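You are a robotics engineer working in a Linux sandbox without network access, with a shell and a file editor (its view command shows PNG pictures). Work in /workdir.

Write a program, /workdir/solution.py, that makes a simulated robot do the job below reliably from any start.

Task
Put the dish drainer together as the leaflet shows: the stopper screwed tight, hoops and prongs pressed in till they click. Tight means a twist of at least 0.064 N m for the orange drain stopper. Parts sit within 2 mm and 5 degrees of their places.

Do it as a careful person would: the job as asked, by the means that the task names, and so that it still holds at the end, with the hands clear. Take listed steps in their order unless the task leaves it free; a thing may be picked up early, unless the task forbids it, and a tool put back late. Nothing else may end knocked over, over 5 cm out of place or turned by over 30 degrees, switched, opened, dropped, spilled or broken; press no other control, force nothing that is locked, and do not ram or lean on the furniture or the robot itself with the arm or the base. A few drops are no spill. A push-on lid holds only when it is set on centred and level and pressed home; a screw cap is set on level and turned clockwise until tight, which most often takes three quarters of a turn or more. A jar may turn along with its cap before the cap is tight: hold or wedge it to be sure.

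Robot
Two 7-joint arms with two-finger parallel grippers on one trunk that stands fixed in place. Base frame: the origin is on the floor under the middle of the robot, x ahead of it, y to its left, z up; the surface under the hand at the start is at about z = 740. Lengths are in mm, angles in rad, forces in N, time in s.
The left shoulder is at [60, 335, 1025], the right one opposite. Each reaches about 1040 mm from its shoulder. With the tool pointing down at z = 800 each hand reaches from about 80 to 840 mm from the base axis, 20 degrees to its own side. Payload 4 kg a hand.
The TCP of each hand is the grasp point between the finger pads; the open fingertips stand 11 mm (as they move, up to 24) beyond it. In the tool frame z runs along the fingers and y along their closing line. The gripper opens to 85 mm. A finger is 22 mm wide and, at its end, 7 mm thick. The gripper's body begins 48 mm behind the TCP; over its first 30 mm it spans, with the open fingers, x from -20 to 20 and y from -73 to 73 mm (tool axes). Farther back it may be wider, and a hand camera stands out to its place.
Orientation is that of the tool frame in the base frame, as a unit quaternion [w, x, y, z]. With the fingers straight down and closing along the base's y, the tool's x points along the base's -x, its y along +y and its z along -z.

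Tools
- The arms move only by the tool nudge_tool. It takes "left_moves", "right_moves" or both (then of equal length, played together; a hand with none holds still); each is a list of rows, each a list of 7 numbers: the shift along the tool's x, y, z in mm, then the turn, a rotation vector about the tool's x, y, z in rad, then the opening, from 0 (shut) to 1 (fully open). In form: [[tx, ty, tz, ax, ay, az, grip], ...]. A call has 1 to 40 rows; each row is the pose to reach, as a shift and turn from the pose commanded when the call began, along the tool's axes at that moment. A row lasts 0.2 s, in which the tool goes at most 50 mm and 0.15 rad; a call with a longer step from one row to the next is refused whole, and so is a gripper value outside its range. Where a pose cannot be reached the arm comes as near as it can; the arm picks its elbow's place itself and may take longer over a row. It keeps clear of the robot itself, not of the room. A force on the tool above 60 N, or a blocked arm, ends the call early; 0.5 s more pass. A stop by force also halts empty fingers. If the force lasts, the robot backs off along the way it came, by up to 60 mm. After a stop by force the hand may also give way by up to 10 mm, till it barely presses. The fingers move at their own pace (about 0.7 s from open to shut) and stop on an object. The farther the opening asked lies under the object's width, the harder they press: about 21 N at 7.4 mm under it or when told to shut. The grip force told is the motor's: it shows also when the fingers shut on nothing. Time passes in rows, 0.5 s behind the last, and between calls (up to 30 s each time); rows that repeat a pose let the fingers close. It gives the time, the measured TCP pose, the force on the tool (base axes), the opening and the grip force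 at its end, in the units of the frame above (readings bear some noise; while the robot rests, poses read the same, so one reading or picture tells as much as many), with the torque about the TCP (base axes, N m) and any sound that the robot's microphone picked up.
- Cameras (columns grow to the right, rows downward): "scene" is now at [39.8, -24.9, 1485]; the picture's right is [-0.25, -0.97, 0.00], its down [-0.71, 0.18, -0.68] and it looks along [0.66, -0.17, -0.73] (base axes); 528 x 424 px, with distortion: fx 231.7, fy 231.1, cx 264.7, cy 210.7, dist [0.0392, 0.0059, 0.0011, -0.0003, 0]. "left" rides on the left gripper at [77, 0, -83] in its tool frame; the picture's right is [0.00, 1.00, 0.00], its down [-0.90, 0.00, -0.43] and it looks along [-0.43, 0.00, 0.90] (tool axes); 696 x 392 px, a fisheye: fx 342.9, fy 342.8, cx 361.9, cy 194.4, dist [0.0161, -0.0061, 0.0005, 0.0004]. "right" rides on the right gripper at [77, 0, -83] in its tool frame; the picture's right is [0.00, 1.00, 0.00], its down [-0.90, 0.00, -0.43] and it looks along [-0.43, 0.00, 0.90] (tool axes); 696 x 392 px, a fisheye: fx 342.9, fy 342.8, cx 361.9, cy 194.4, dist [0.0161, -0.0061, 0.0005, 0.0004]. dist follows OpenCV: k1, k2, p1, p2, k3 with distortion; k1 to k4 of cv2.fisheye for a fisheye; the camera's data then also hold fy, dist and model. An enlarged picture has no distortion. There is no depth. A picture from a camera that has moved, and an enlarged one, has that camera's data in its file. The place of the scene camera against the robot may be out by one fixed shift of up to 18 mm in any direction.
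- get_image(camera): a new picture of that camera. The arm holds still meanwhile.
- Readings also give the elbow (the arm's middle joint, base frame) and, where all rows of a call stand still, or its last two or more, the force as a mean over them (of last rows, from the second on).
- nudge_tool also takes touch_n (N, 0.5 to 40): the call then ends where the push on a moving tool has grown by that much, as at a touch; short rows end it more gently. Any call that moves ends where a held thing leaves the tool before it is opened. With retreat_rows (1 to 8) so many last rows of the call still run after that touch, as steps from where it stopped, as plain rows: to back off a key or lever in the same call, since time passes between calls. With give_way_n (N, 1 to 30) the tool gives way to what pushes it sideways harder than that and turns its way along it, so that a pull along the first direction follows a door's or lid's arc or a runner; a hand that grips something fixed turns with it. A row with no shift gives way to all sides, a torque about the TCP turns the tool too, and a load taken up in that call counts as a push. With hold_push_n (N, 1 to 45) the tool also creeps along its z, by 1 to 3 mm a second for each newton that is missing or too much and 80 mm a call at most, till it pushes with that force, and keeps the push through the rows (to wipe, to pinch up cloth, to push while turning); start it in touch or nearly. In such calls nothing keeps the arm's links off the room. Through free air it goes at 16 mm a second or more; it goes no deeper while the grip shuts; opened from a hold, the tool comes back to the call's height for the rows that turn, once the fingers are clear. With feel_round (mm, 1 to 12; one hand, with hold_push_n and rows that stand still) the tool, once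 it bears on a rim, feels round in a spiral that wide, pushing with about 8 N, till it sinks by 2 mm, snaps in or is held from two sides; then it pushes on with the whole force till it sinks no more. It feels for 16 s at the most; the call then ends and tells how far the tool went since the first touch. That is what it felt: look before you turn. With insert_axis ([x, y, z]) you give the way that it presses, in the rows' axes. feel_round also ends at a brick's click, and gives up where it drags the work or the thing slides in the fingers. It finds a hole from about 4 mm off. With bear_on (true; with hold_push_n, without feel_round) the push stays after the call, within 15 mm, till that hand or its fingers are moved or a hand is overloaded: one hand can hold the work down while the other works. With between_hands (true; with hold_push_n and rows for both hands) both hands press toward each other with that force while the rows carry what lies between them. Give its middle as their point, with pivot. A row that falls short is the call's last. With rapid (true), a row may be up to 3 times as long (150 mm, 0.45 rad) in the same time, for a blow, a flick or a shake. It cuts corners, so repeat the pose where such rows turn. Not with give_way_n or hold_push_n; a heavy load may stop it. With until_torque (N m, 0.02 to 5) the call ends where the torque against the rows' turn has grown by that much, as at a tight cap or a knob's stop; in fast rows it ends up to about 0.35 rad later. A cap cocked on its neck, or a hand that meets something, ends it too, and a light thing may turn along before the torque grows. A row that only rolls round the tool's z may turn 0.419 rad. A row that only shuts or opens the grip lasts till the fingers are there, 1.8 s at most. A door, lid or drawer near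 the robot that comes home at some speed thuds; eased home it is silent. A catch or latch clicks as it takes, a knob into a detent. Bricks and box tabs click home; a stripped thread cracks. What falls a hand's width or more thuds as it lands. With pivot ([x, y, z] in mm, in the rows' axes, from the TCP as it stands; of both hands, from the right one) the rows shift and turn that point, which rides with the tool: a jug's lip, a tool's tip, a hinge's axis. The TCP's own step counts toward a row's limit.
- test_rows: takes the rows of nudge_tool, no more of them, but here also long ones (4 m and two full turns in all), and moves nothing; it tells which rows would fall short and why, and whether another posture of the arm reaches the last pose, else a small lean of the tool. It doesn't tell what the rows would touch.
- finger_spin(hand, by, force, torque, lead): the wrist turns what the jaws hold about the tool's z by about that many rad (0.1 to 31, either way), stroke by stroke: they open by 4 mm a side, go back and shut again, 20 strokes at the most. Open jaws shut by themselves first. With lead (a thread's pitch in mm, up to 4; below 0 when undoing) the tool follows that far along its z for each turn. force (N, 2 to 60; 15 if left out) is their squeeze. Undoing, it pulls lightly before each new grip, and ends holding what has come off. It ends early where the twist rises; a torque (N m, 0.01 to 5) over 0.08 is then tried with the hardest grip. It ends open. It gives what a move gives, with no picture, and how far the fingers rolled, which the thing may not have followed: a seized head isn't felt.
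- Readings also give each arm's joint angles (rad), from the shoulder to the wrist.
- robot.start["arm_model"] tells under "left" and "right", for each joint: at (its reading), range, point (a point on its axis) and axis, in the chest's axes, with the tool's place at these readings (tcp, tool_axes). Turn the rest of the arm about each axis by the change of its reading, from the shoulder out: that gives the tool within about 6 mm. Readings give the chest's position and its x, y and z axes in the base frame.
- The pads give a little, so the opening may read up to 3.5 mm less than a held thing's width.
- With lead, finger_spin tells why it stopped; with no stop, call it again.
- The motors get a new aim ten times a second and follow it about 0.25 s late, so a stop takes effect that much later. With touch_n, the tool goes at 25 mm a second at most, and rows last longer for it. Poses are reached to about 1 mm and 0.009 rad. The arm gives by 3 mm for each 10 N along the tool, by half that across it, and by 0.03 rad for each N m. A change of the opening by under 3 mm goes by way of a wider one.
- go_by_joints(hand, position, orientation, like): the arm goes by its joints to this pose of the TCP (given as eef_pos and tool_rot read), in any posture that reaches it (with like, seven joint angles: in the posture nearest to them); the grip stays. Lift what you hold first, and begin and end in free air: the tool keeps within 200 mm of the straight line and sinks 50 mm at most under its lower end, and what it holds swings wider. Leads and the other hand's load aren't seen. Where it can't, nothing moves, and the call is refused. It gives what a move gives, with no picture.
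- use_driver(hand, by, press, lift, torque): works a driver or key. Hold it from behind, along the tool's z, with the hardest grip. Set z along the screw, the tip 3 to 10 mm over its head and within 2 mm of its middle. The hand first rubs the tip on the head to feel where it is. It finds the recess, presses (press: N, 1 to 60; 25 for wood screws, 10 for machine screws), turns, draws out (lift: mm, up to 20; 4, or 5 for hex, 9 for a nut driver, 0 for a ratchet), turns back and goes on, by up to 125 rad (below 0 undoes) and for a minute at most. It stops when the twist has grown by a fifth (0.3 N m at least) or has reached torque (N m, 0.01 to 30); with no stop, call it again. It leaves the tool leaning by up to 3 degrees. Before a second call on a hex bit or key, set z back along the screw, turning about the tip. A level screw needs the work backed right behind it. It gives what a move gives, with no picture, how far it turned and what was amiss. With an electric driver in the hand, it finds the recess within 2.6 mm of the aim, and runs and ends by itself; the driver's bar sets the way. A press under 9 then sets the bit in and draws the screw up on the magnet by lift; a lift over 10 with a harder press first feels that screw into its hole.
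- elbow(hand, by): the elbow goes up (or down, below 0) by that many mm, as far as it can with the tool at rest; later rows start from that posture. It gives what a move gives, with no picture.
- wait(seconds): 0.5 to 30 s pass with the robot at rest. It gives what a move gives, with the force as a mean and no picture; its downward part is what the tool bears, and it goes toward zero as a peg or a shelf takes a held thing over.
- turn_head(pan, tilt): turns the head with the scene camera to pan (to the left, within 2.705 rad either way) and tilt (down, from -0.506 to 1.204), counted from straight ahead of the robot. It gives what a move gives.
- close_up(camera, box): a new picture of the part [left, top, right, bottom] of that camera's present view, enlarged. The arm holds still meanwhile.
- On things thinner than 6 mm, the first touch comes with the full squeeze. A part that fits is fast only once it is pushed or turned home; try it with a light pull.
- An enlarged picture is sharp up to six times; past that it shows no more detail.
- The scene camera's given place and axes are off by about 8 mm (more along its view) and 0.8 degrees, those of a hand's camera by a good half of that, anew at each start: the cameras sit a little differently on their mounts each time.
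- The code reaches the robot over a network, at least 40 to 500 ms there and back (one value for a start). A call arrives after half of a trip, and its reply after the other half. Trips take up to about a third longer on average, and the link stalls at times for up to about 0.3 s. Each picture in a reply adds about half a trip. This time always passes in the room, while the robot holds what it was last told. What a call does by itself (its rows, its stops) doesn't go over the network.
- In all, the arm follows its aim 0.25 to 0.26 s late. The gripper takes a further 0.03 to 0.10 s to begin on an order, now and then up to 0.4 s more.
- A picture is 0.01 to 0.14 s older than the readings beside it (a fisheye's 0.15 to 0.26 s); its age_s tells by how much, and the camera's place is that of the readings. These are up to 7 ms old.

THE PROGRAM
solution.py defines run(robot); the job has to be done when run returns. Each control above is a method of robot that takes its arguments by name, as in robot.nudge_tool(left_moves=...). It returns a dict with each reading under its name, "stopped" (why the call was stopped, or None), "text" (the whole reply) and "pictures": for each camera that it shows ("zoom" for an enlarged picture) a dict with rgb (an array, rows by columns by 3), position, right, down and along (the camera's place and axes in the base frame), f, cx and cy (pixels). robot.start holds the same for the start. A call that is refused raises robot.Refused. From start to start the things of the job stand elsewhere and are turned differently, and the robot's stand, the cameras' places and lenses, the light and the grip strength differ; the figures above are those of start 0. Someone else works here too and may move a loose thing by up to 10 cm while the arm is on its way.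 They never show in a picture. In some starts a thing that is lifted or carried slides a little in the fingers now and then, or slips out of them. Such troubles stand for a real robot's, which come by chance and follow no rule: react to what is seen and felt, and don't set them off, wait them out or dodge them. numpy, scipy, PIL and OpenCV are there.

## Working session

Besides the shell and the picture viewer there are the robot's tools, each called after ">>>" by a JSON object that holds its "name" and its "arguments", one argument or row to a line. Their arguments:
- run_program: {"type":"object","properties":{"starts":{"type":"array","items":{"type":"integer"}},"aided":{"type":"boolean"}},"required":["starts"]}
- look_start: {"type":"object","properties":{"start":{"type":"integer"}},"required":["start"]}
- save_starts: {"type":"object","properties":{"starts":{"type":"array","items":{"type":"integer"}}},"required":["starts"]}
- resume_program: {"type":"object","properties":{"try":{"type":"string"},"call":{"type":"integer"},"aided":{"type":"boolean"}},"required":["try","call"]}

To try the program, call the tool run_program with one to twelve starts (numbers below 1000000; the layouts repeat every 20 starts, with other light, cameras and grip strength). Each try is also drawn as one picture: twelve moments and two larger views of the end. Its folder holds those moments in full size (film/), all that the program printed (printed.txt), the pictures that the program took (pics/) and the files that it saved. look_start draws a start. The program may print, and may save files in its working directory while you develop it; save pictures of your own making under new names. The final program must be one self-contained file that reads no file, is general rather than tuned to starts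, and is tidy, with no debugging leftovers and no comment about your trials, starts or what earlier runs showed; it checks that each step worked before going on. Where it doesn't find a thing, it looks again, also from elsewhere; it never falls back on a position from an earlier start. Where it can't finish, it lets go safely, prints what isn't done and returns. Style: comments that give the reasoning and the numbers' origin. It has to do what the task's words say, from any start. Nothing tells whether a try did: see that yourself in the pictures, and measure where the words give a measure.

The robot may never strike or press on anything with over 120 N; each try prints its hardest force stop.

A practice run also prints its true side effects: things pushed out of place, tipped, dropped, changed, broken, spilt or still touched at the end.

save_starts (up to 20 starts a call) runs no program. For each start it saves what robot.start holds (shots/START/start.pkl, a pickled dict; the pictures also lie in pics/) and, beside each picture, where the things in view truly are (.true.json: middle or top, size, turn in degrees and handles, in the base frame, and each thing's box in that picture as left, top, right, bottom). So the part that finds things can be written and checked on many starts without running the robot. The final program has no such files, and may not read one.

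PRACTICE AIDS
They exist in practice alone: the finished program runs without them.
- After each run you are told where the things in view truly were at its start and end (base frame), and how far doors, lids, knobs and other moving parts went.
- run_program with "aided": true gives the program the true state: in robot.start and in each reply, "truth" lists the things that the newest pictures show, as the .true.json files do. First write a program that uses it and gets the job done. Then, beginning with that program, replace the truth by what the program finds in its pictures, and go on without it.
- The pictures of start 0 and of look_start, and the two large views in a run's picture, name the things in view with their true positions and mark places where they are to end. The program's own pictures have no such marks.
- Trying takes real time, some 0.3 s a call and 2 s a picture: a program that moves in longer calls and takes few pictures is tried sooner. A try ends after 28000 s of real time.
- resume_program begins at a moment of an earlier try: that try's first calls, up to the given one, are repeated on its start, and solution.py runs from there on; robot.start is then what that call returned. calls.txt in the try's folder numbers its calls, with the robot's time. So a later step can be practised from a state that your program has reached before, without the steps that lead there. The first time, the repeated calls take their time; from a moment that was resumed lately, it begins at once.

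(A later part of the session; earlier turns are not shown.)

View /workdir/pics/t.png

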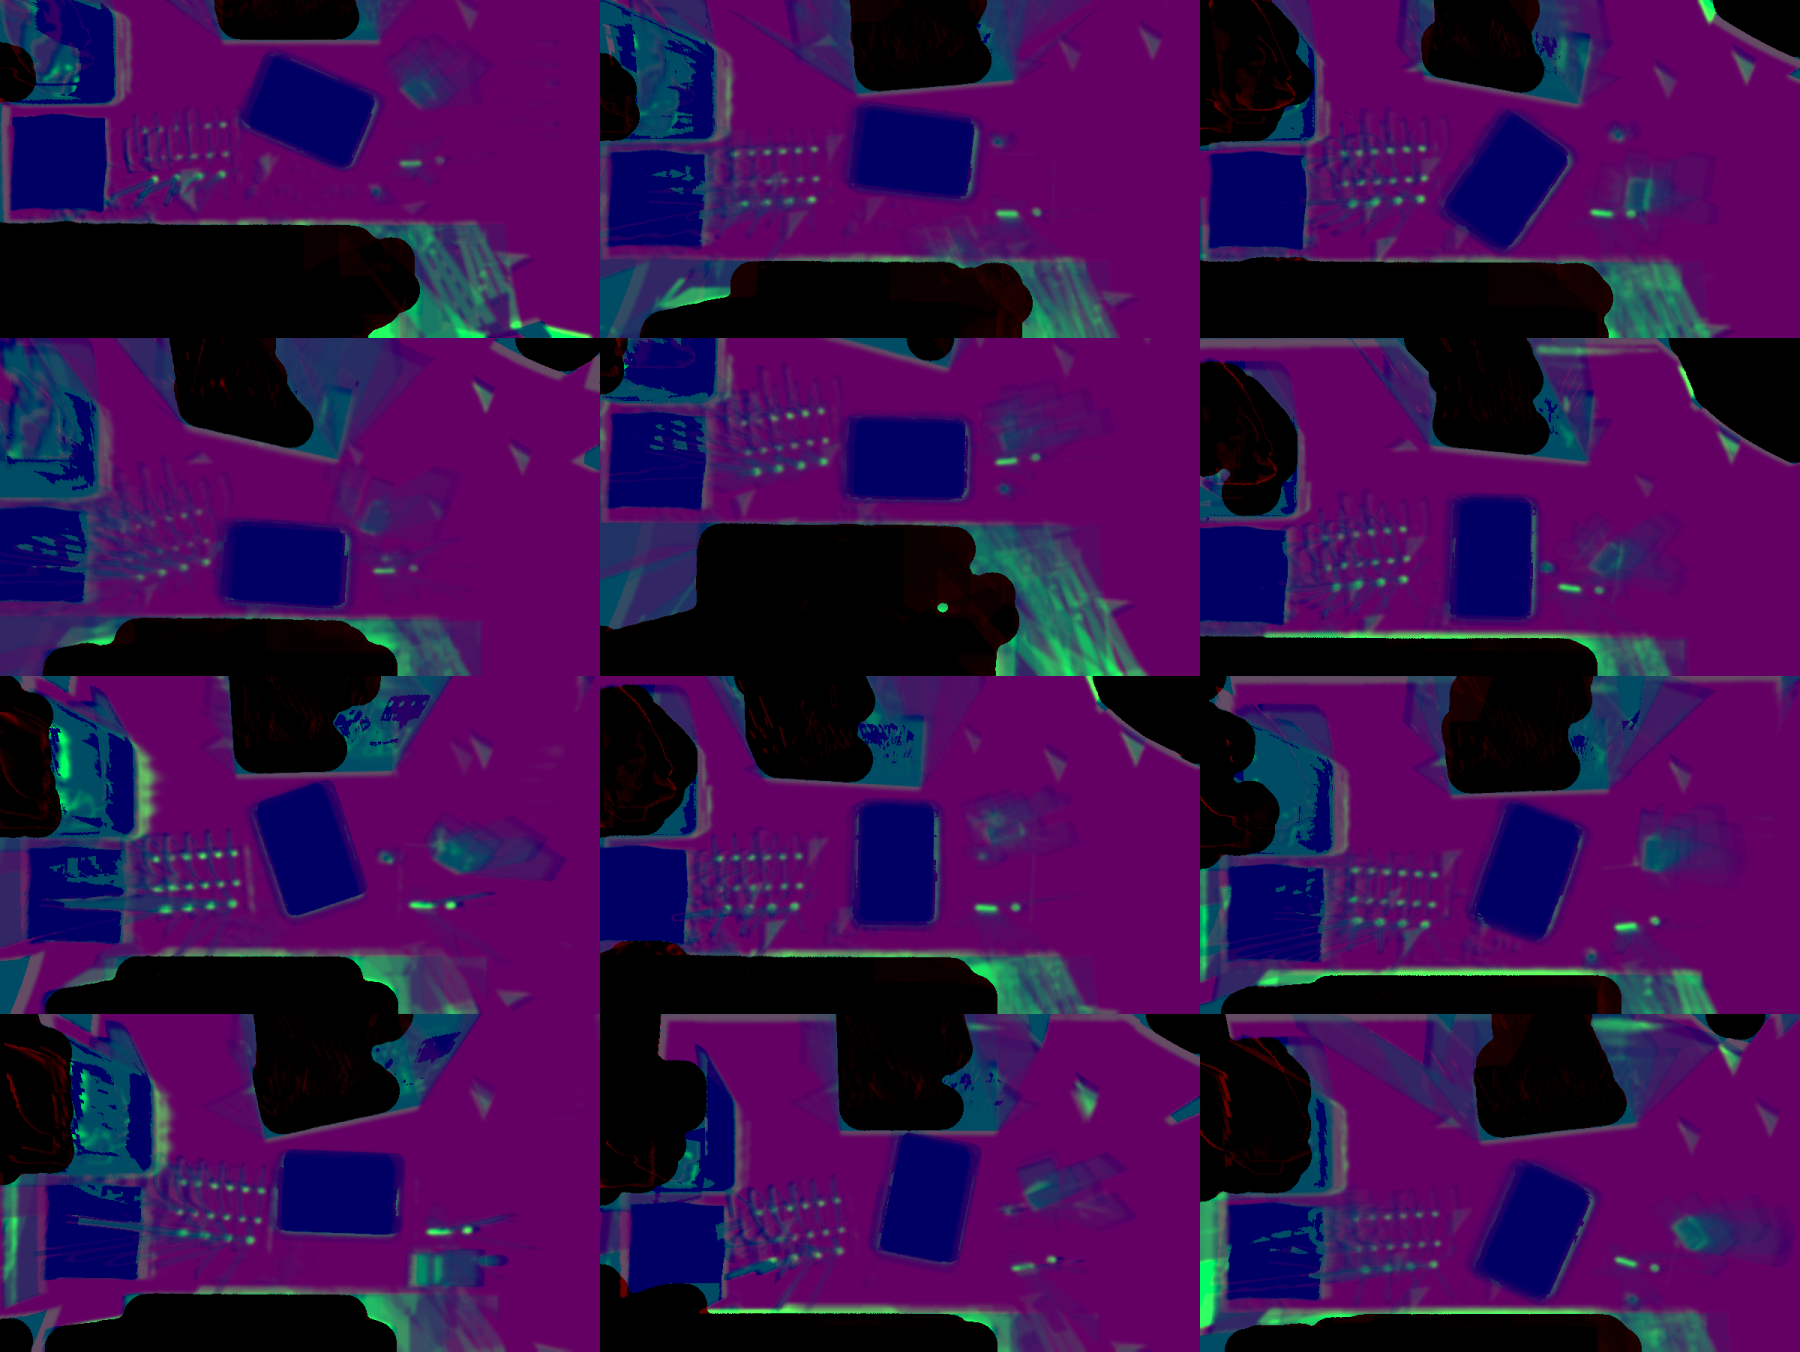

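```bash
cd /workdir; wc -l dev/p[0-9]_*.py; cat dev/build.sh; cat dev/p1_core.py
```

```text
  246 dev/p1_core.py
  362 dev/p2_vision.py
  215 dev/p3_find.py
  205 dev/p4_arm.py
  205 dev/p5_plan.py
  422 dev/p6_job.py
 1655 total
#!/bin/bash
# build.sh        -> the final program;  build.sh FILE.. -> with dev files appended
cd /workdir/dev; cat p[0-9]_*.py "$@" > ../solution.py; python3 -c "import ast;ast.parse(open('../solution.py').read())" && wc -l ../solution.py
"""Put the dish drainer together in the leaflet's order: stopper, four prongs, six hoops,
cutlery holder, divider.

The right hand does all the work; the left one is parked.  Every thing is a small solid model
that is fitted to the edges in the hand camera's pictures.  The camera is first calibrated on
the drainer base.  Each part is then looked at just before it is gripped, and again, together
with its socket, just before it goes in, so a thing that was moved or that slid in the fingers
is noticed.  Lengths are in mm, angles in rad, forces in N; a pose is a 4 x 4 matrix.
"""
import itertools
import math
from collections import namedtuple

import cv2
import numpy as np
from scipy.ndimage import label
from scipy.spatial import ConvexHull
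from scipy.spatial.transform import Rotation

# ---------------------------------------------------------------------------- poses

X, Y, Z = np.eye(3)
DEG = math.pi / 180


def unit(v):
    v = np.asarray(v, float)
    return v / np.maximum(np.linalg.norm(v, axis=-1, keepdims=True), 1e-9)


def pose(rotation=np.eye(3), position=(0, 0, 0)):
    T = np.eye(4)
    T[:3, :3], T[:3, 3] = rotation, position
    return T


def shift(*v):
    return pose(position=np.ravel(v))


def turn(vector):
    return pose(cv2.Rodrigues(np.asarray(vector, float))[0])


def inv(T):
    return pose(T[:3, :3].T, -T[:3, :3].T @ T[:3, 3])


def apply(T, points):
    return np.asarray(points, float) @ T[:3, :3].T + T[:3, 3]


def rotvec(T):
    return Rotation.from_matrix(T[:3, :3]).as_rotvec()


def angle(a, b):
    return math.acos(np.clip(unit(a) @ unit(b), -1, 1))


def yaw_of(T):
    return math.atan2(T[1, 0], T[0, 0])


def nudged(T, step, centre=(0, 0, 0)):
    """T shifted by step[:3] and turned by step[3:6] about its own point `centre` (outer axes)."""
    c = apply(T, centre)
    return shift(c + step[:3]) @ turn(step[3:6]) @ shift(-c) @ T


def swing(a, b):
    """The least turn that takes direction a to direction b."""
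    axis = np.cross(a, b)
    if np.linalg.norm(axis) < 1e-9:
        axis = np.cross(a, Y if abs(unit(a)[1]) < 0.9 else X)
    return turn(unit(axis) * angle(a, b))


# ---------------------------------------------------------------------------- solid models
# Overall sizes and the details were measured on enlarged pictures of the parts.  A model is a
# union of convex pieces, each given by its corners; z = 0 is the foot of the upright part.

def block(x, y, z):
    return np.array(list(itertools.product(x, y, z)), float)


def circle(radius, z=0.0, n=20):
    a = np.arange(n) * 2 * math.pi / n
    return np.stack([radius * np.cos(a), radius * np.sin(a), np.full(n, float(z))], 1)


def lathe(*profile, at=(0, 0, 0)):
    """A round piece through the (height, radius) pairs."""
    return np.vstack([circle(r, z) for z, r in profile]) + at


def plate(half_thickness, *outline):
    """A flat piece in the x-z plane through the (height, half width) pairs."""
    return np.vstack([block((-w, w), (-half_thickness, half_thickness), (z,)) for z, w in outline])


def hoop_pieces():
    """8 mm wire in the x-z plane: legs 80 apart with collars and pegs, bends of radius 22."""
    pieces = []
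    for side in (-1, 1):
        foot = (40 * side, 0, 0)
        pieces += [lathe((0, 2.7), (0.8, 3.5), (11, 3.5), at=foot),
                   lathe((11, 5.5), (14.6, 5.6), (16, 4.6), at=foot),
                   lathe((16, 4.08), (58, 4.08), at=foot)]
        bend = [apply(shift(18 * side, 0, 58) @ turn(-Y * side * a) @ shift(22 * side, 0, 0),
                      circle(4.08)) for a in np.linspace(0, math.pi / 2, 5)]
        pieces += [np.vstack(pair) for pair in zip(bend, bend[1:])]
    bar = apply(shift(0, 0, 80) @ turn(Y * math.pi / 2), lathe((-18, 4.08), (18, 4.08)))
    return pieces + [bar]


def skin(pieces, spacing, out=0.0):
    """Points about `spacing` apart on the union of the pieces, or `out` mm outside it."""
    hulls = [ConvexHull(p) for p in pieces]
    points = []
    for hull in hulls:
        for corners, plane in zip(hull.points[hull.simplices], hull.equations):
            n = int(np.linalg.norm(corners - corners[[1, 2, 0]], axis=1).max() / spacing) + 1
            w = np.array([(i, j, n - i - j) for i in range(n + 1) for j in range(n + 1 - i)]) / n
            points.append(w @ corners + out * plane[:3])
    points = np.vstack(points)
    points = points[np.unique(np.floor(points / spacing), axis=0, return_index=True)[1]]
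    for hull in hulls:
        height = (points @ hull.equations[:, :3].T + hull.equations[:, 3]).max(1)
        points = points[height > 0.7 * out - 0.3]
    return points


class Model:
    """A rigid thing: its name, the colour class that shows it and its convex pieces."""

    def __init__(self, name, colour, pieces, spacing=3.0, round_=False):
        self.name, self.colour, self.pieces, self.round = name, colour, pieces, round_
        self.corners = np.vstack(pieces)
        self.centre = (self.corners.min(0) + self.corners.max(0)) / 2
        self.radius = np.linalg.norm(self.corners - self.centre, axis=1).max()
        self.skin = skin(pieces, spacing)
        # The turns about z that leave a part as it is.
        self.turns = [turn(Z * a) for a in np.arange(0, 360, 15 if round_ else 180) * DEG]

    def lowest(self, T):
        return apply(T, self.corners)[:, 2].min()

    def alike(self, T, near):
        """Of the poses that are the same as T, the one that is turned least from `near`."""
        M = inv(T) @ near
        a = math.atan2(M[1, 0] - M[0, 1], M[0, 0] + M[1, 1])
        return T @ turn(Z * (a if self.round else round(a / math.pi) * math.pi))

    def apart(self, A, B):
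        """How far any point moves from pose A to pose B."""
        return np.linalg.norm(apply(self.alike(A, B) - B, self.corners), axis=1).max()


Thing = namedtuple('Thing', 'model pose')

STOPPER = Model('stopper', 'orange', [
    lathe((0, 5), (1, 5.9), (10, 5.9)), lathe((10, 11.8), (12, 11.8)),
    lathe((12, 12.55), (27.4, 12.55), (28, 12))], 2.0, True)
PRONG = Model('prong', 'orange', [
    lathe((0, 5), (1, 6), (13, 6)), lathe((13, 8.55), (17, 8.6), (22, 7.2)),
    lathe((22, 7.2), (89, 6.1), (93.5, 4.8), (96, 2.6))], 3.0, True)
HOOP = Model('hoop', 'white', hoop_pieces())
HOLDER = Model('holder', 'white', [block((-24, 24), (-40, 40), (0, 72))], 4.0)
DIVIDER = Model('divider', 'orange', [
    plate(1.2, (0, 18.8), (4, 20.8), (66, 20.8), (70, 14)), plate(1.2, (70, 14), (88, 12))])

# The base, with x along its length and z = 0 on the table; the leaflet's "from above" has the
# hoops on the left, the prongs at the top (+y) and the holder's seat on the right (+x).
FLOOR = 5.0
HOOP_SOCKETS = [(-125.0 + 26 * i, y) for i in range(6) for y in (5.0, -75.0)]
PRONG_SOCKETS = [(x, 65.0) for x in (-111.0, -37.0, 37.0, 111.0)]
DRAIN = (43.0, -45.0)
SEAT = (108.0, -35.0)
HOOP_TOP, PRONG_TOP, DRAIN_TOP, SEAT_TOP = 16.6, 18.6, 17.6, 18.0
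# Each socket: its place, the height of its top, its outer radius and its bore's radius.
SOCKETS = ([(p, HOOP_TOP, 6.65, 3.72) for p in HOOP_SOCKETS]
           + [(p, PRONG_TOP, 9.67, 6.2) for p in PRONG_SOCKETS] + [(DRAIN, DRAIN_TOP, 11.85, 6.45)])
SEAT_INNER, SEAT_OUTER = (24.55, 40.6), (27.65, 43.65)


def walls(centre, inner, outer, top):
    """Four walls round a rectangle."""
    (a, b), (c, d) = inner, outer
    sides = [block((s * a, s * c), (-d, d), (0, top)) for s in (-1, 1)]
    sides += [block((-c, c), (s * b, s * d), (0, top)) for s in (-1, 1)]
    return [side + (*centre, 0) for side in sides]


BASE = Model('base', 'teal', [block((-150, 150), (-100, 100), (0, FLOOR))]
             + walls((0, 0), (146, 96), (150, 100), 22) + walls(SEAT, SEAT_INNER, SEAT_OUTER, SEAT_TOP)
             + [lathe((FLOOR, r), (top, r), at=(*p, 0)) for p, top, r, _ in SOCKETS], 4.0)

# What else stands on the table.  The boards are 9 thick and carry the parts in black stands.
BOARD = 9.0
HOOP_STANDS = [(-105.0 + 42 * i, 36.0) for i in range(6)]
PRONG_STANDS = [(-90.0 + 60 * i, -60.0) for i in range(4)]
DIVIDER_STAND = (-35.0, -60.0)
HOOP_BOARD = Model('hoop board', None, [block((-130, 130), (-95, 95), (0, BOARD))] + [
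    lathe((BOARD, 7), (21, 7), at=(x, y + leg, 0)) for x, y in HOOP_STANDS for leg in (-40, 40)] + [
    lathe((BOARD, 10), (21, 10), at=(*p, 0)) for p in PRONG_STANDS], 5.0)
FITTINGS_BOARD = Model('fittings board', None, [
    block((-80, 80), (-95, 95), (0, BOARD)), block((-26, 26), (-6, 6), (BOARD, 29)) + (*DIVIDER_STAND, 0),
    lathe((BOARD, 11), (18, 11), at=(35, -60, 0))], 5.0)
# Each board, the parts that tell where it is, and their places on it.
BOARDS = [(HOOP_BOARD, HOOP, [shift(*p, BOARD) @ turn(Z * math.pi / 2) for p in HOOP_STANDS]),
          (FITTINGS_BOARD, DIVIDER, [shift(*DIVIDER_STAND, BOARD)])]


# ---------------------------------------------------------------------------- the gripper

FULL_OPENING = 85.0


def fingertip(gap):
    """How far the fingertips stand beyond the TCP: 11 when open, 24 when shut."""
    return 24.0 - 13.0 * (min(max(gap, 0.0), FULL_OPENING) / FULL_OPENING) ** 2.5


def finger_boxes(gap):
    """The pads, their backs and the knuckles, as (x, y, z) ranges in the tool frame."""
    g, tip = gap / 2, fingertip(gap)
    one = [((-11, 11), (g, g + 7), (tip - 38, tip)),
           ((-8, 8), (g + 7, g + 14), (tip - 45, tip - 6.5)),
           ((-19, 19), (g, g + 34), (tip - 60, tip - 39))]
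    return [box for x, y, z in one for box in ((x, y, z), (x, (-y[1], -y[0]), z))]


def hand_boxes(gap):
    """The whole hand as boxes, measured on side views of it."""
    w = 58 + 0.22 * gap
    return np.array(finger_boxes(gap) + [
        ((-20, 20), (-w, w), (-100, -48)),           # palm and linkage
        ((-39, 39), (-39, 39), (-150, -97)),         # motor housing
        ((-48, 48), (-55, 55), (-360, -150)),        # wrist
        ((38, 100), (-14, 14), (-126, -84)),         # camera on its stalk
        ((-56, -30), (-25, 25), (-123, -84)),        # box opposite the camera
        ((30, 81), (-48, 48), (-172, -135))], float)  # the wrist's sensor head


HAND_CORNERS = np.vstack([block(*box) for gap in (0, FULL_OPENING) for box in hand_boxes(gap)])
```

```bash
cd /workdir; cat dev/p2_vision.py
```

```text
# ---------------------------------------------------------------------------- pictures

# The hand camera in the tool frame, from the task's data: 25.5 degrees toward the fingers.
MOUNT = shift(77, 0, -83) @ turn(-Y * math.atan2(0.43, 0.90)) @ turn(Z * math.pi / 2)
WOOD = np.array([1.0, 0.76, 0.53])      # the table's colour, to which each picture is balanced


class Shot:
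    """One picture of the hand camera, with the camera's data and the fingers' gap."""

    def __init__(self, picture, gap, lens=np.eye(4), tint=1.0):
        self.rgb = np.asarray(picture['rgb'], np.float32)
        self.height, self.width = self.rgb.shape[:2]
        axes = np.stack([picture['right'], picture['down'], picture['along']], 1)
        self.given = pose(Rotation.from_matrix(axes).as_matrix(), picture['position'])
        self.tool, self.gap = self.given @ inv(MOUNT), gap
        self.f = np.array([picture['f'], picture.get('fy', picture['f'])], float)
        self.fisheye = picture['dist'] if picture.get('model') == 'fisheye' else None
        # A fisheye picture's centre is counted from the first pixel's corner, not its middle.
        self.middle = np.array([picture['cx'], picture['cy']]) - 0.5 * (self.fisheye is not None)
        self.corrected(lens, tint)

    def corrected(self, lens, tint):
        """lens: the camera's true pose in its given frame.  tint: gains for red, green and blue."""
        self.frame, self.tint, self.maps = self.given @ lens, tint, {}
        return self

    def pixels(self, c):
        """Pixels of points given in the camera's frame."""
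        q = c[..., :2] / np.maximum(c[..., 2:], 1e-3)
        if self.fisheye is not None:
            r = np.linalg.norm(q, axis=-1, keepdims=True) + 1e-9
            t = np.arctan(r)
            q = q / r * t * np.polyval([*self.fisheye[::-1], 1], t * t)
        return q * self.f + self.middle

    def project(self, points):
        return self.pixels(apply(inv(self.frame), points))

    def within(self, uv, margin=0.0):
        return ((uv >= margin) & (uv <= np.array([self.width, self.height]) - 1 - margin)).all(-1)

    def pick(self, image, uv):
        """The nearest pixels of an image that has this picture's size."""
        u = np.clip(uv[..., 0] + 0.5, 0, self.width - 1).astype(int)
        v = np.clip(uv[..., 1] + 0.5, 0, self.height - 1).astype(int)
        return image[v, u]

    def paint(self, depth, pieces):
        """Draw convex pieces (base frame) into a depth picture."""
        to_camera = inv(self.frame)
        for c in sorted((apply(to_camera, p) for p in pieces), key=lambda c: -c[:, 2].mean()):
            if c[:, 2].min() > 10:
                outline = cv2.convexHull(np.clip(self.pixels(c), -9999, 9999).round().astype(np.int32))
                cv2.fillConvexPoly(depth, outline, float(c[:, 2].mean()))
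        return depth

    def cover(self, things=()):
        """Depth picture of what may hide other things: the fingers and the given (model, pose)s."""
        if 'fingers' not in self.maps:
            depth = np.full((self.height, self.width), 1e6, np.float32)
            self.paint(depth, [apply(self.tool, block(*box)) for box in hand_boxes(self.gap)[:7]])
            self.maps['fingers'] = cv2.erode(depth, np.ones((9, 9), np.uint8))
        pieces = [apply(T, p) for model, T in things for p in model.pieces]
        if not pieces:
            return self.maps['fingers']
        others = self.paint(np.full_like(self.maps['fingers'], 1e6), pieces)
        return np.minimum(self.maps['fingers'], cv2.erode(others, np.ones((5, 5), np.uint8)))

    def smooth(self):
        if 'smooth' not in self.maps:
            self.maps['smooth'] = cv2.GaussianBlur(self.rgb, (0, 0), 0.8)
        return self.maps['smooth']

    def colour(self, name):
        """How much each pixel looks like the colour class, from 0 to 1."""
        if name not in self.maps:
            self.maps[name] = colour_class(self.smooth() * self.tint, name).astype(np.float32)
        return self.maps[name]

    def plan_view(self, image, corner, size, z, step, things=()):
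        """An image of this picture's size seen from above on the level z; also where it is valid."""
        xs, ys = (corner[k] + step * np.arange(int(size[k] / step)) for k in (0, 1))
        c = apply(inv(self.frame), np.stack(np.broadcast_arrays(xs[:, None], ys[None], z), -1))
        uv = self.pixels(c)
        valid = (c[..., 2] > 30) & self.within(uv) & (self.pick(self.cover(things), uv) > 1e5)
        return self.pick(image, uv), valid


def ramp(x, low, high):
    return np.clip((x - low) / (high - low), 0, 1)


def colour_class(rgb, name):
    """Green and blue over red tell the things apart at any brightness.  They are about 0.5 and
    0.2 on the orange parts, 0.94 and 0.87 on the white ones, and both over 1.1 on the base."""
    r, g, b = np.moveaxis(rgb + 4.0, -1, 0)
    if name == 'teal':      # blue over green: the cloth has less, the tub more
        return ramp(g / r, 1.05, 1.2) * ramp(b / g, 0.68, 0.78) * ramp(b / g, 1.25, 1.15)
    if name == 'green':     # the base and the cloth
        return ramp(g / r, 1.1, 1.25) * ramp(b / g, 1.25, 1.15)
    if name == 'orange':
        return ramp(g / r, 0.69, 0.61) * ramp(r - b, 12, 28)
    if name == 'wood':
        return ramp(g / r, 0.6, 0.66) * ramp(b / r, 0.78, 0.7) * ramp(g, 40, 60)
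    if name == 'black':
        return ramp(np.maximum(r, g), 100, 70) * ramp(g / r, 1.25, 1.1)
    return ramp(b / r, 0.62, 0.74) * ramp(g / r, 1.12, 1.05) * ramp(g, 40, 70)


def tint_of(shots, table):
    """The gains that give the middle of the table its usual colour in this light."""
    views = [s.plan_view(s.smooth(), (300, -600), (400, 800), table, 5.0) for s in shots]
    rgb = np.vstack([image[valid] for image, valid in views])
    rgb = rgb[colour_class(rgb, 'wood') > 0.1] + 4.0
    return WOOD / np.median(rgb / rgb[:, :1], 0) if len(rgb) > 100 else 1.0


# ---------------------------------------------------------------------------- edge fitting
# An edge list holds points in the model's frame, the edge's normal in the picture, and a cue:
# OUTLINE (the model's colour ends along the normal) or RISE (it gets brighter along the normal).

OUTLINE, RISE = 0, 1


def outline_edges(model, shot, M):
    """Points on the model's silhouette; M is its pose in the camera's frame."""
    hulls, found = [], []
    for piece in model.pieces:
        c = apply(M, piece)
        if c[:, 2].min() < 10:
            continue
        q = c[:, :2] / c[:, 2:]
        order = cv2.convexHull(q.astype(np.float32), returnPoints=False)[:, 0]
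        a, b = q[order], q[np.roll(order, -1)]
        normal = unit((b - a) @ [[0, -1], [1, 0]])
        normal *= np.sign(((a - a.mean(0)) * normal).sum())
        hulls.append((normal, (normal * a).sum(1)))
        # Spread the points evenly round the outline, about 7 pixels apart.
        ends = np.r_[0, np.cumsum(np.linalg.norm(b - a, axis=1))]
        s = np.linspace(0, ends[-1], int(np.clip(ends[-1] * shot.f[0] / 7, 6, 240)), endpoint=False)
        s += ends[-1] / len(s) / 2
        k = np.clip(np.searchsorted(ends, s) - 1, 0, len(a) - 1)
        t = ((s - ends[k]) / np.maximum(np.diff(ends)[k], 1e-12))[:, None]
        p0, p1 = piece[order][k], piece[np.roll(order, -1)][k]
        found.append((p0 + t * (p1 - p0), p1 - p0, normal[k]))
    if not found:
        return np.zeros((0, 3)), np.zeros((0, 2)), np.zeros(0, int)
    points, tangents, outward = (np.vstack(part) for part in zip(*found))
    c = apply(M, points)
    beyond = c[:, :2] / c[:, 2:] + outward * 1.5 / shot.f[0]
    free = np.all([(beyond @ n.T - d).max(1) > 0 for n, d in hulls], 0)
    normals = picture_normals(shot, M, points, tangents)
    normals *= np.sign((normals * outward).sum(1))[:, None]
    return points[free], normals[free], np.full(free.sum(), OUTLINE)


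def picture_normals(shot, M, points, tangents):
    along = shot.pixels(apply(M, points + 0.1 * unit(tangents))) - shot.pixels(apply(M, points))
    return unit(along @ [[0, -1], [1, 0]])


def wall_edges(shot, M, points, facing, up):
    """Upper (up = 1) or lower (-1) edges of upright walls that face the camera.

    Lit from above, a wall is darker than the level surfaces that it meets."""
    sight = unit(inv(M)[:3, 3] - points)
    seen = (sight * facing).sum(1) > 0.1
    points, facing, up = points[seen], facing[seen], up[seen]
    normals = picture_normals(shot, M, points, np.cross(Z, facing))
    away = shot.pixels(apply(M, points + 0.1 * up[:, None] * Z)) - shot.pixels(apply(M, points))
    return points, normals * np.sign((normals * away).sum(1))[:, None], np.full(len(points), RISE)


def rectangle(centre, half, z, spacing):
    """Points along a level rectangle, with the outward direction at each."""
    rows = []
    for k, side in itertools.product((0, 1), (-1, 1)):
        for t in np.arange(-half[1 - k] + 3, half[1 - k] - 2.9, spacing):
            p, n = np.zeros(3), np.zeros(3)
            p[k], p[1 - k], n[k] = side * half[k], t, side
            rows.append(np.r_[p + (*centre, z), n])
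    return np.array(rows)


def base_walls():
    """Rows of (point, the way its wall faces, upper or lower) for the base's sharp edges.

    Bores and the seat have a lead-in of 1.5 to 2 mm; the outer edges are rounded by 1 mm."""
    rows = []
    for place, top, outer, bore in SOCKETS:
        out = circle(1.0, n=28)
        rows += [np.c_[out * bore + (*place, top - 1.5), -out, np.ones(28)],
                 np.c_[out * (outer - 0.3) + (*place, top - 1), out, np.ones(28)],
                 np.c_[out * outer + (*place, FLOOR), out, -np.ones(28)]]
    for half, facing, z, up in ((SEAT_INNER, -1, SEAT_TOP - 1.9, 1), (SEAT_INNER, -1, FLOOR, -1),
                                (SEAT_OUTER, 1, SEAT_TOP - 0.8, 1), (SEAT_OUTER, 1, FLOOR, -1)):
        r = rectangle(SEAT, half, z, 3.0)
        rows.append(np.c_[r[:, :3], facing * r[:, 3:], np.full(len(r), up)])
    return np.vstack(rows)


BASE_WALLS = base_walls()
HOLDER_RIM = rectangle((0, 0), (21.5, 37.5), 71.6, 2.0)
BASE_OUTLINE = Model('base', 'teal', [np.vstack([
    lathe((1, 11), (9, 16), (21.7, 17.7), at=(x, y, 0)) for x in (-132, 132) for y in (-82, 82)])], 30.0)


def edges_of(model, shot, M):
    if model is BASE:
        return wall_edges(shot, M, BASE_WALLS[:, :3], BASE_WALLS[:, 3:6], BASE_WALLS[:, 6])
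    edges = outline_edges(model, shot, M)
    if model is HOLDER:     # its bright rim against the shaded inside
        rim = wall_edges(shot, M, HOLDER_RIM[:, :3], -HOLDER_RIM[:, 3:], np.ones(len(HOLDER_RIM)))
        edges = tuple(np.concatenate(pair) for pair in zip(edges, rim))
    return edges


def seek_edges(model, shot, M, reach, cover):
    """Search up to `reach` mm across each of the model's edges for that edge in the picture.

    Returns the points, their normals, the pixels found, mm per pixel, and which were found."""
    points, normals, cue = edges_of(model, shot, M)
    c = apply(M, points)
    uv = shot.pixels(c)
    keep = (c[:, 2] > 20) & shot.within(uv, 4) & (shot.pick(cover, uv) > c[:, 2] + 3)
    if model.colour != 'teal':      # a foot in a black stand shows no edge
        keep &= shot.pick(shot.colour('black'), uv - 2 * normals) < 0.5
    points, normals, cue, uv = points[keep], normals[keep], cue[keep], uv[keep]
    scale = c[keep, 2] / shot.f[0]
    if not len(points):
        return points, normals, uv, scale, np.zeros(0, bool)
    half = int(np.clip(reach / np.median(scale), 2, 60))
    steps = np.arange(-half - 4, half + 5)
    line = uv[:, None] + steps[None, :, None] * normals[:, None]
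    along = (normals @ [[0, -1], [1, 0]])[:, None]

    def sample(image):
        return sum(cv2.remap(image, (line + k * along).astype(np.float32), None, cv2.INTER_LINEAR,
                             borderMode=cv2.BORDER_REPLICATE) for k in (-1.5, 0, 1.5)) / 3

    rgb = sample(shot.smooth())
    change = (rgb[:, 2:] - rgb[:, :-2])[:, 2:-2]
    level = rgb.mean(2)[:, 3:-3] + 40
    strength = np.where((cue == RISE)[:, None], change.sum(2) / math.sqrt(3),
                        np.linalg.norm(change, axis=2)) / level
    mine = sample(shot.colour(model.colour))
    trust = np.where((cue == RISE)[:, None], 1.0, np.clip(mine[:, :-6] - 0.8 * mine[:, 6:], 0.03, 1))
    inner = strength[:, 1:-1]
    peak = (inner >= strength[:, :-2]) & (inner >= strength[:, 2:])
    nearness = np.exp(-0.7 * (steps[4:-4] / half) ** 2)
    score = np.sqrt(np.maximum(inner, 0)) * peak * trust[:, 1:-1] * nearness
    best, rows = score.argmax(1), np.arange(len(points))
    left, mid, right = (strength[rows, best + k] for k in range(3))
    offset = best - half + np.clip(0.5 * (left - right) / np.minimum(left - 2 * mid + right, -1e-6), -1, 1)
    found = (mid > 0.04) & (score[rows, best] > 0.03)
    return points, normals, uv + offset[:, None] * normals, scale, found


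def fit_edges(model, shots, places, sigma, reaches, covers):
    """Least squares on the edges, searching ever closer.

    places(x) gives the model's pose in each camera for the parameters x, which start at 0 and
    are expected within sigma.  Returns x and, for each shot, (edges that agree, edges in view)."""
    sigma = np.asarray(sigma, float)
    x = np.zeros(len(sigma))
    for reach in reaches:
        seen = [seek_edges(model, shot, M, reach, cover) for shot, M, cover in zip(shots, places(x), covers)]
        found = np.concatenate([s[4] for s in seen])
        scale = np.concatenate([s[3] for s in seen])

        def misses(x):
            return np.concatenate([((shot.pixels(apply(M, p)) - uv) * n).sum(1) * mm
                                   for shot, M, (p, n, uv, mm, _) in zip(shots, places(x), seen)])

        r = misses(x)
        slope = np.stack([(misses(x + d) - r) / 1e-3 for d in np.diag(sigma * 1e-3)], 1)
        step = np.zeros(len(x))
        for width in (0.6, 0.4, 0.25, 0.2, 0.2):
            spread = np.maximum(width * reach, 0.6 * scale)
            # Neighbouring points share their errors: eight of them count as one measurement.
            w = found / (1 + ((r + slope @ step) / spread) ** 2) ** 2 / spread ** 2 / 8
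            step = -np.linalg.solve((slope.T * w) @ slope + np.eye(len(x)), (slope.T * w) @ r + x / sigma)
        x = x + step * sigma
    agree = found & (np.abs(misses(x)) < np.maximum(0.45, 1.1 * scale))
    parts = np.split(agree, np.cumsum([len(s[0]) for s in seen])[:-1])
    return x, np.array([(part.sum(), len(part)) for part in parts])


def refine(model, T, shots, sigma, reaches, others=(), axes=np.eye(4), centre=None):
    """Fit a pose near T.  sigma: three shifts and three turns, along the axes of `axes`.

    Returns the pose and the share of the edges in view that agree with it."""
    centre = model.centre if centre is None else centre

    def placed(x):
        return axes @ nudged(inv(axes) @ T, x, centre)

    views = [inv(s.frame) for s in shots]

    def places(x):
        P = placed(x)
        return [V @ P for V in views]

    x, counts = fit_edges(model, shots, places, sigma, reaches, [s.cover(others) for s in shots])
    agree, total = counts.sum(0)
    return placed(x), agree / max(total, 25)


# ---------------------------------------------------------------------------- finding the base

def base_candidates(shots, table):
    """Places of teal patches that could be the base, the likeliest first."""
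    corner, step = np.array([100.0, -900.0]), 4.0
    views = [s.plan_view(s.colour('teal'), corner, (900, 1500), table + 15, step) for s in shots]
    teal = sum(v * valid for v, valid in views) / np.maximum(sum(valid for _, valid in views), 1)
    mask = cv2.morphologyEx((teal > 0.55).astype(np.uint8), cv2.MORPH_CLOSE, np.ones((3, 3)))
    ranked = []
    for patch in cv2.findContours(mask, cv2.RETR_EXTERNAL, cv2.CHAIN_APPROX_SIMPLE)[0]:
        box = corner + step * cv2.boxPoints(cv2.minAreaRect(patch))[:, ::-1]
        short, long = sorted((box[1] - box[0], box[2] - box[1]), key=np.linalg.norm)
        miss = abs(np.linalg.norm(long) - 305) + abs(np.linalg.norm(short) - 205)
        if miss < 260:
            ranked.append((miss, shift(*box.mean(0), table) @ turn(Z * math.atan2(long[1], long[0]))))
    return [T for _, T in sorted(ranked, key=lambda c: c[0])]


FLAT = 1e-4     # the sigma of a turn or shift that is ruled out


def fit_base(T, shot, others=()):
    """From a rough pose: the outline first, then the sockets, which tell its two ends apart."""
    level = (20, 20, 3, FLAT, FLAT, 0.2)
    T, _ = refine(BASE_OUTLINE, T, [shot], level, (20, 10, 5, 3), others)
    return max((refine(BASE, T @ turn(Z * a), [shot], (5, 5, 3, FLAT, FLAT, 0.03), (5, 3, 2, 1, 1), others)
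                for a in (0, math.pi)), key=lambda fit: fit[1])


def calibrate(T, shots):
    """The camera's true place on its mount, and the base's pose, from views all round it.

    The task gives the mount's error as some 5 mm and half a degree.  Also returns, for each
    view, the share of the base's edges that agree."""
    covers = [s.cover() for s in shots]

    def fit(model, lens, T, spread, reaches):
        def both(x):
            return nudged(lens, x), nudged(T, np.r_[x[6:9], 0, 0, x[9]])

        def places(x):
            L, B = both(x)
            return [inv(s.given @ L) @ B for s in shots]

        sigma = (4, 4, 6, 0.01, 0.01, 0.01, spread, spread, 2, spread / 150)
        x, counts = fit_edges(model, shots, places, sigma, reaches, covers)
        return (*both(x), counts[:, 0] / np.maximum(counts[:, 1], 25))

    lens, T, _ = fit(BASE_OUTLINE, np.eye(4), T, 20, (25, 15, 8, 4, 2))
    return max((fit(BASE, lens, T @ turn(Z * a), 4, (3, 2, 1.2, 0.8, 0.8)) for a in (0, math.pi)),
               key=lambda result: result[2].mean())
```

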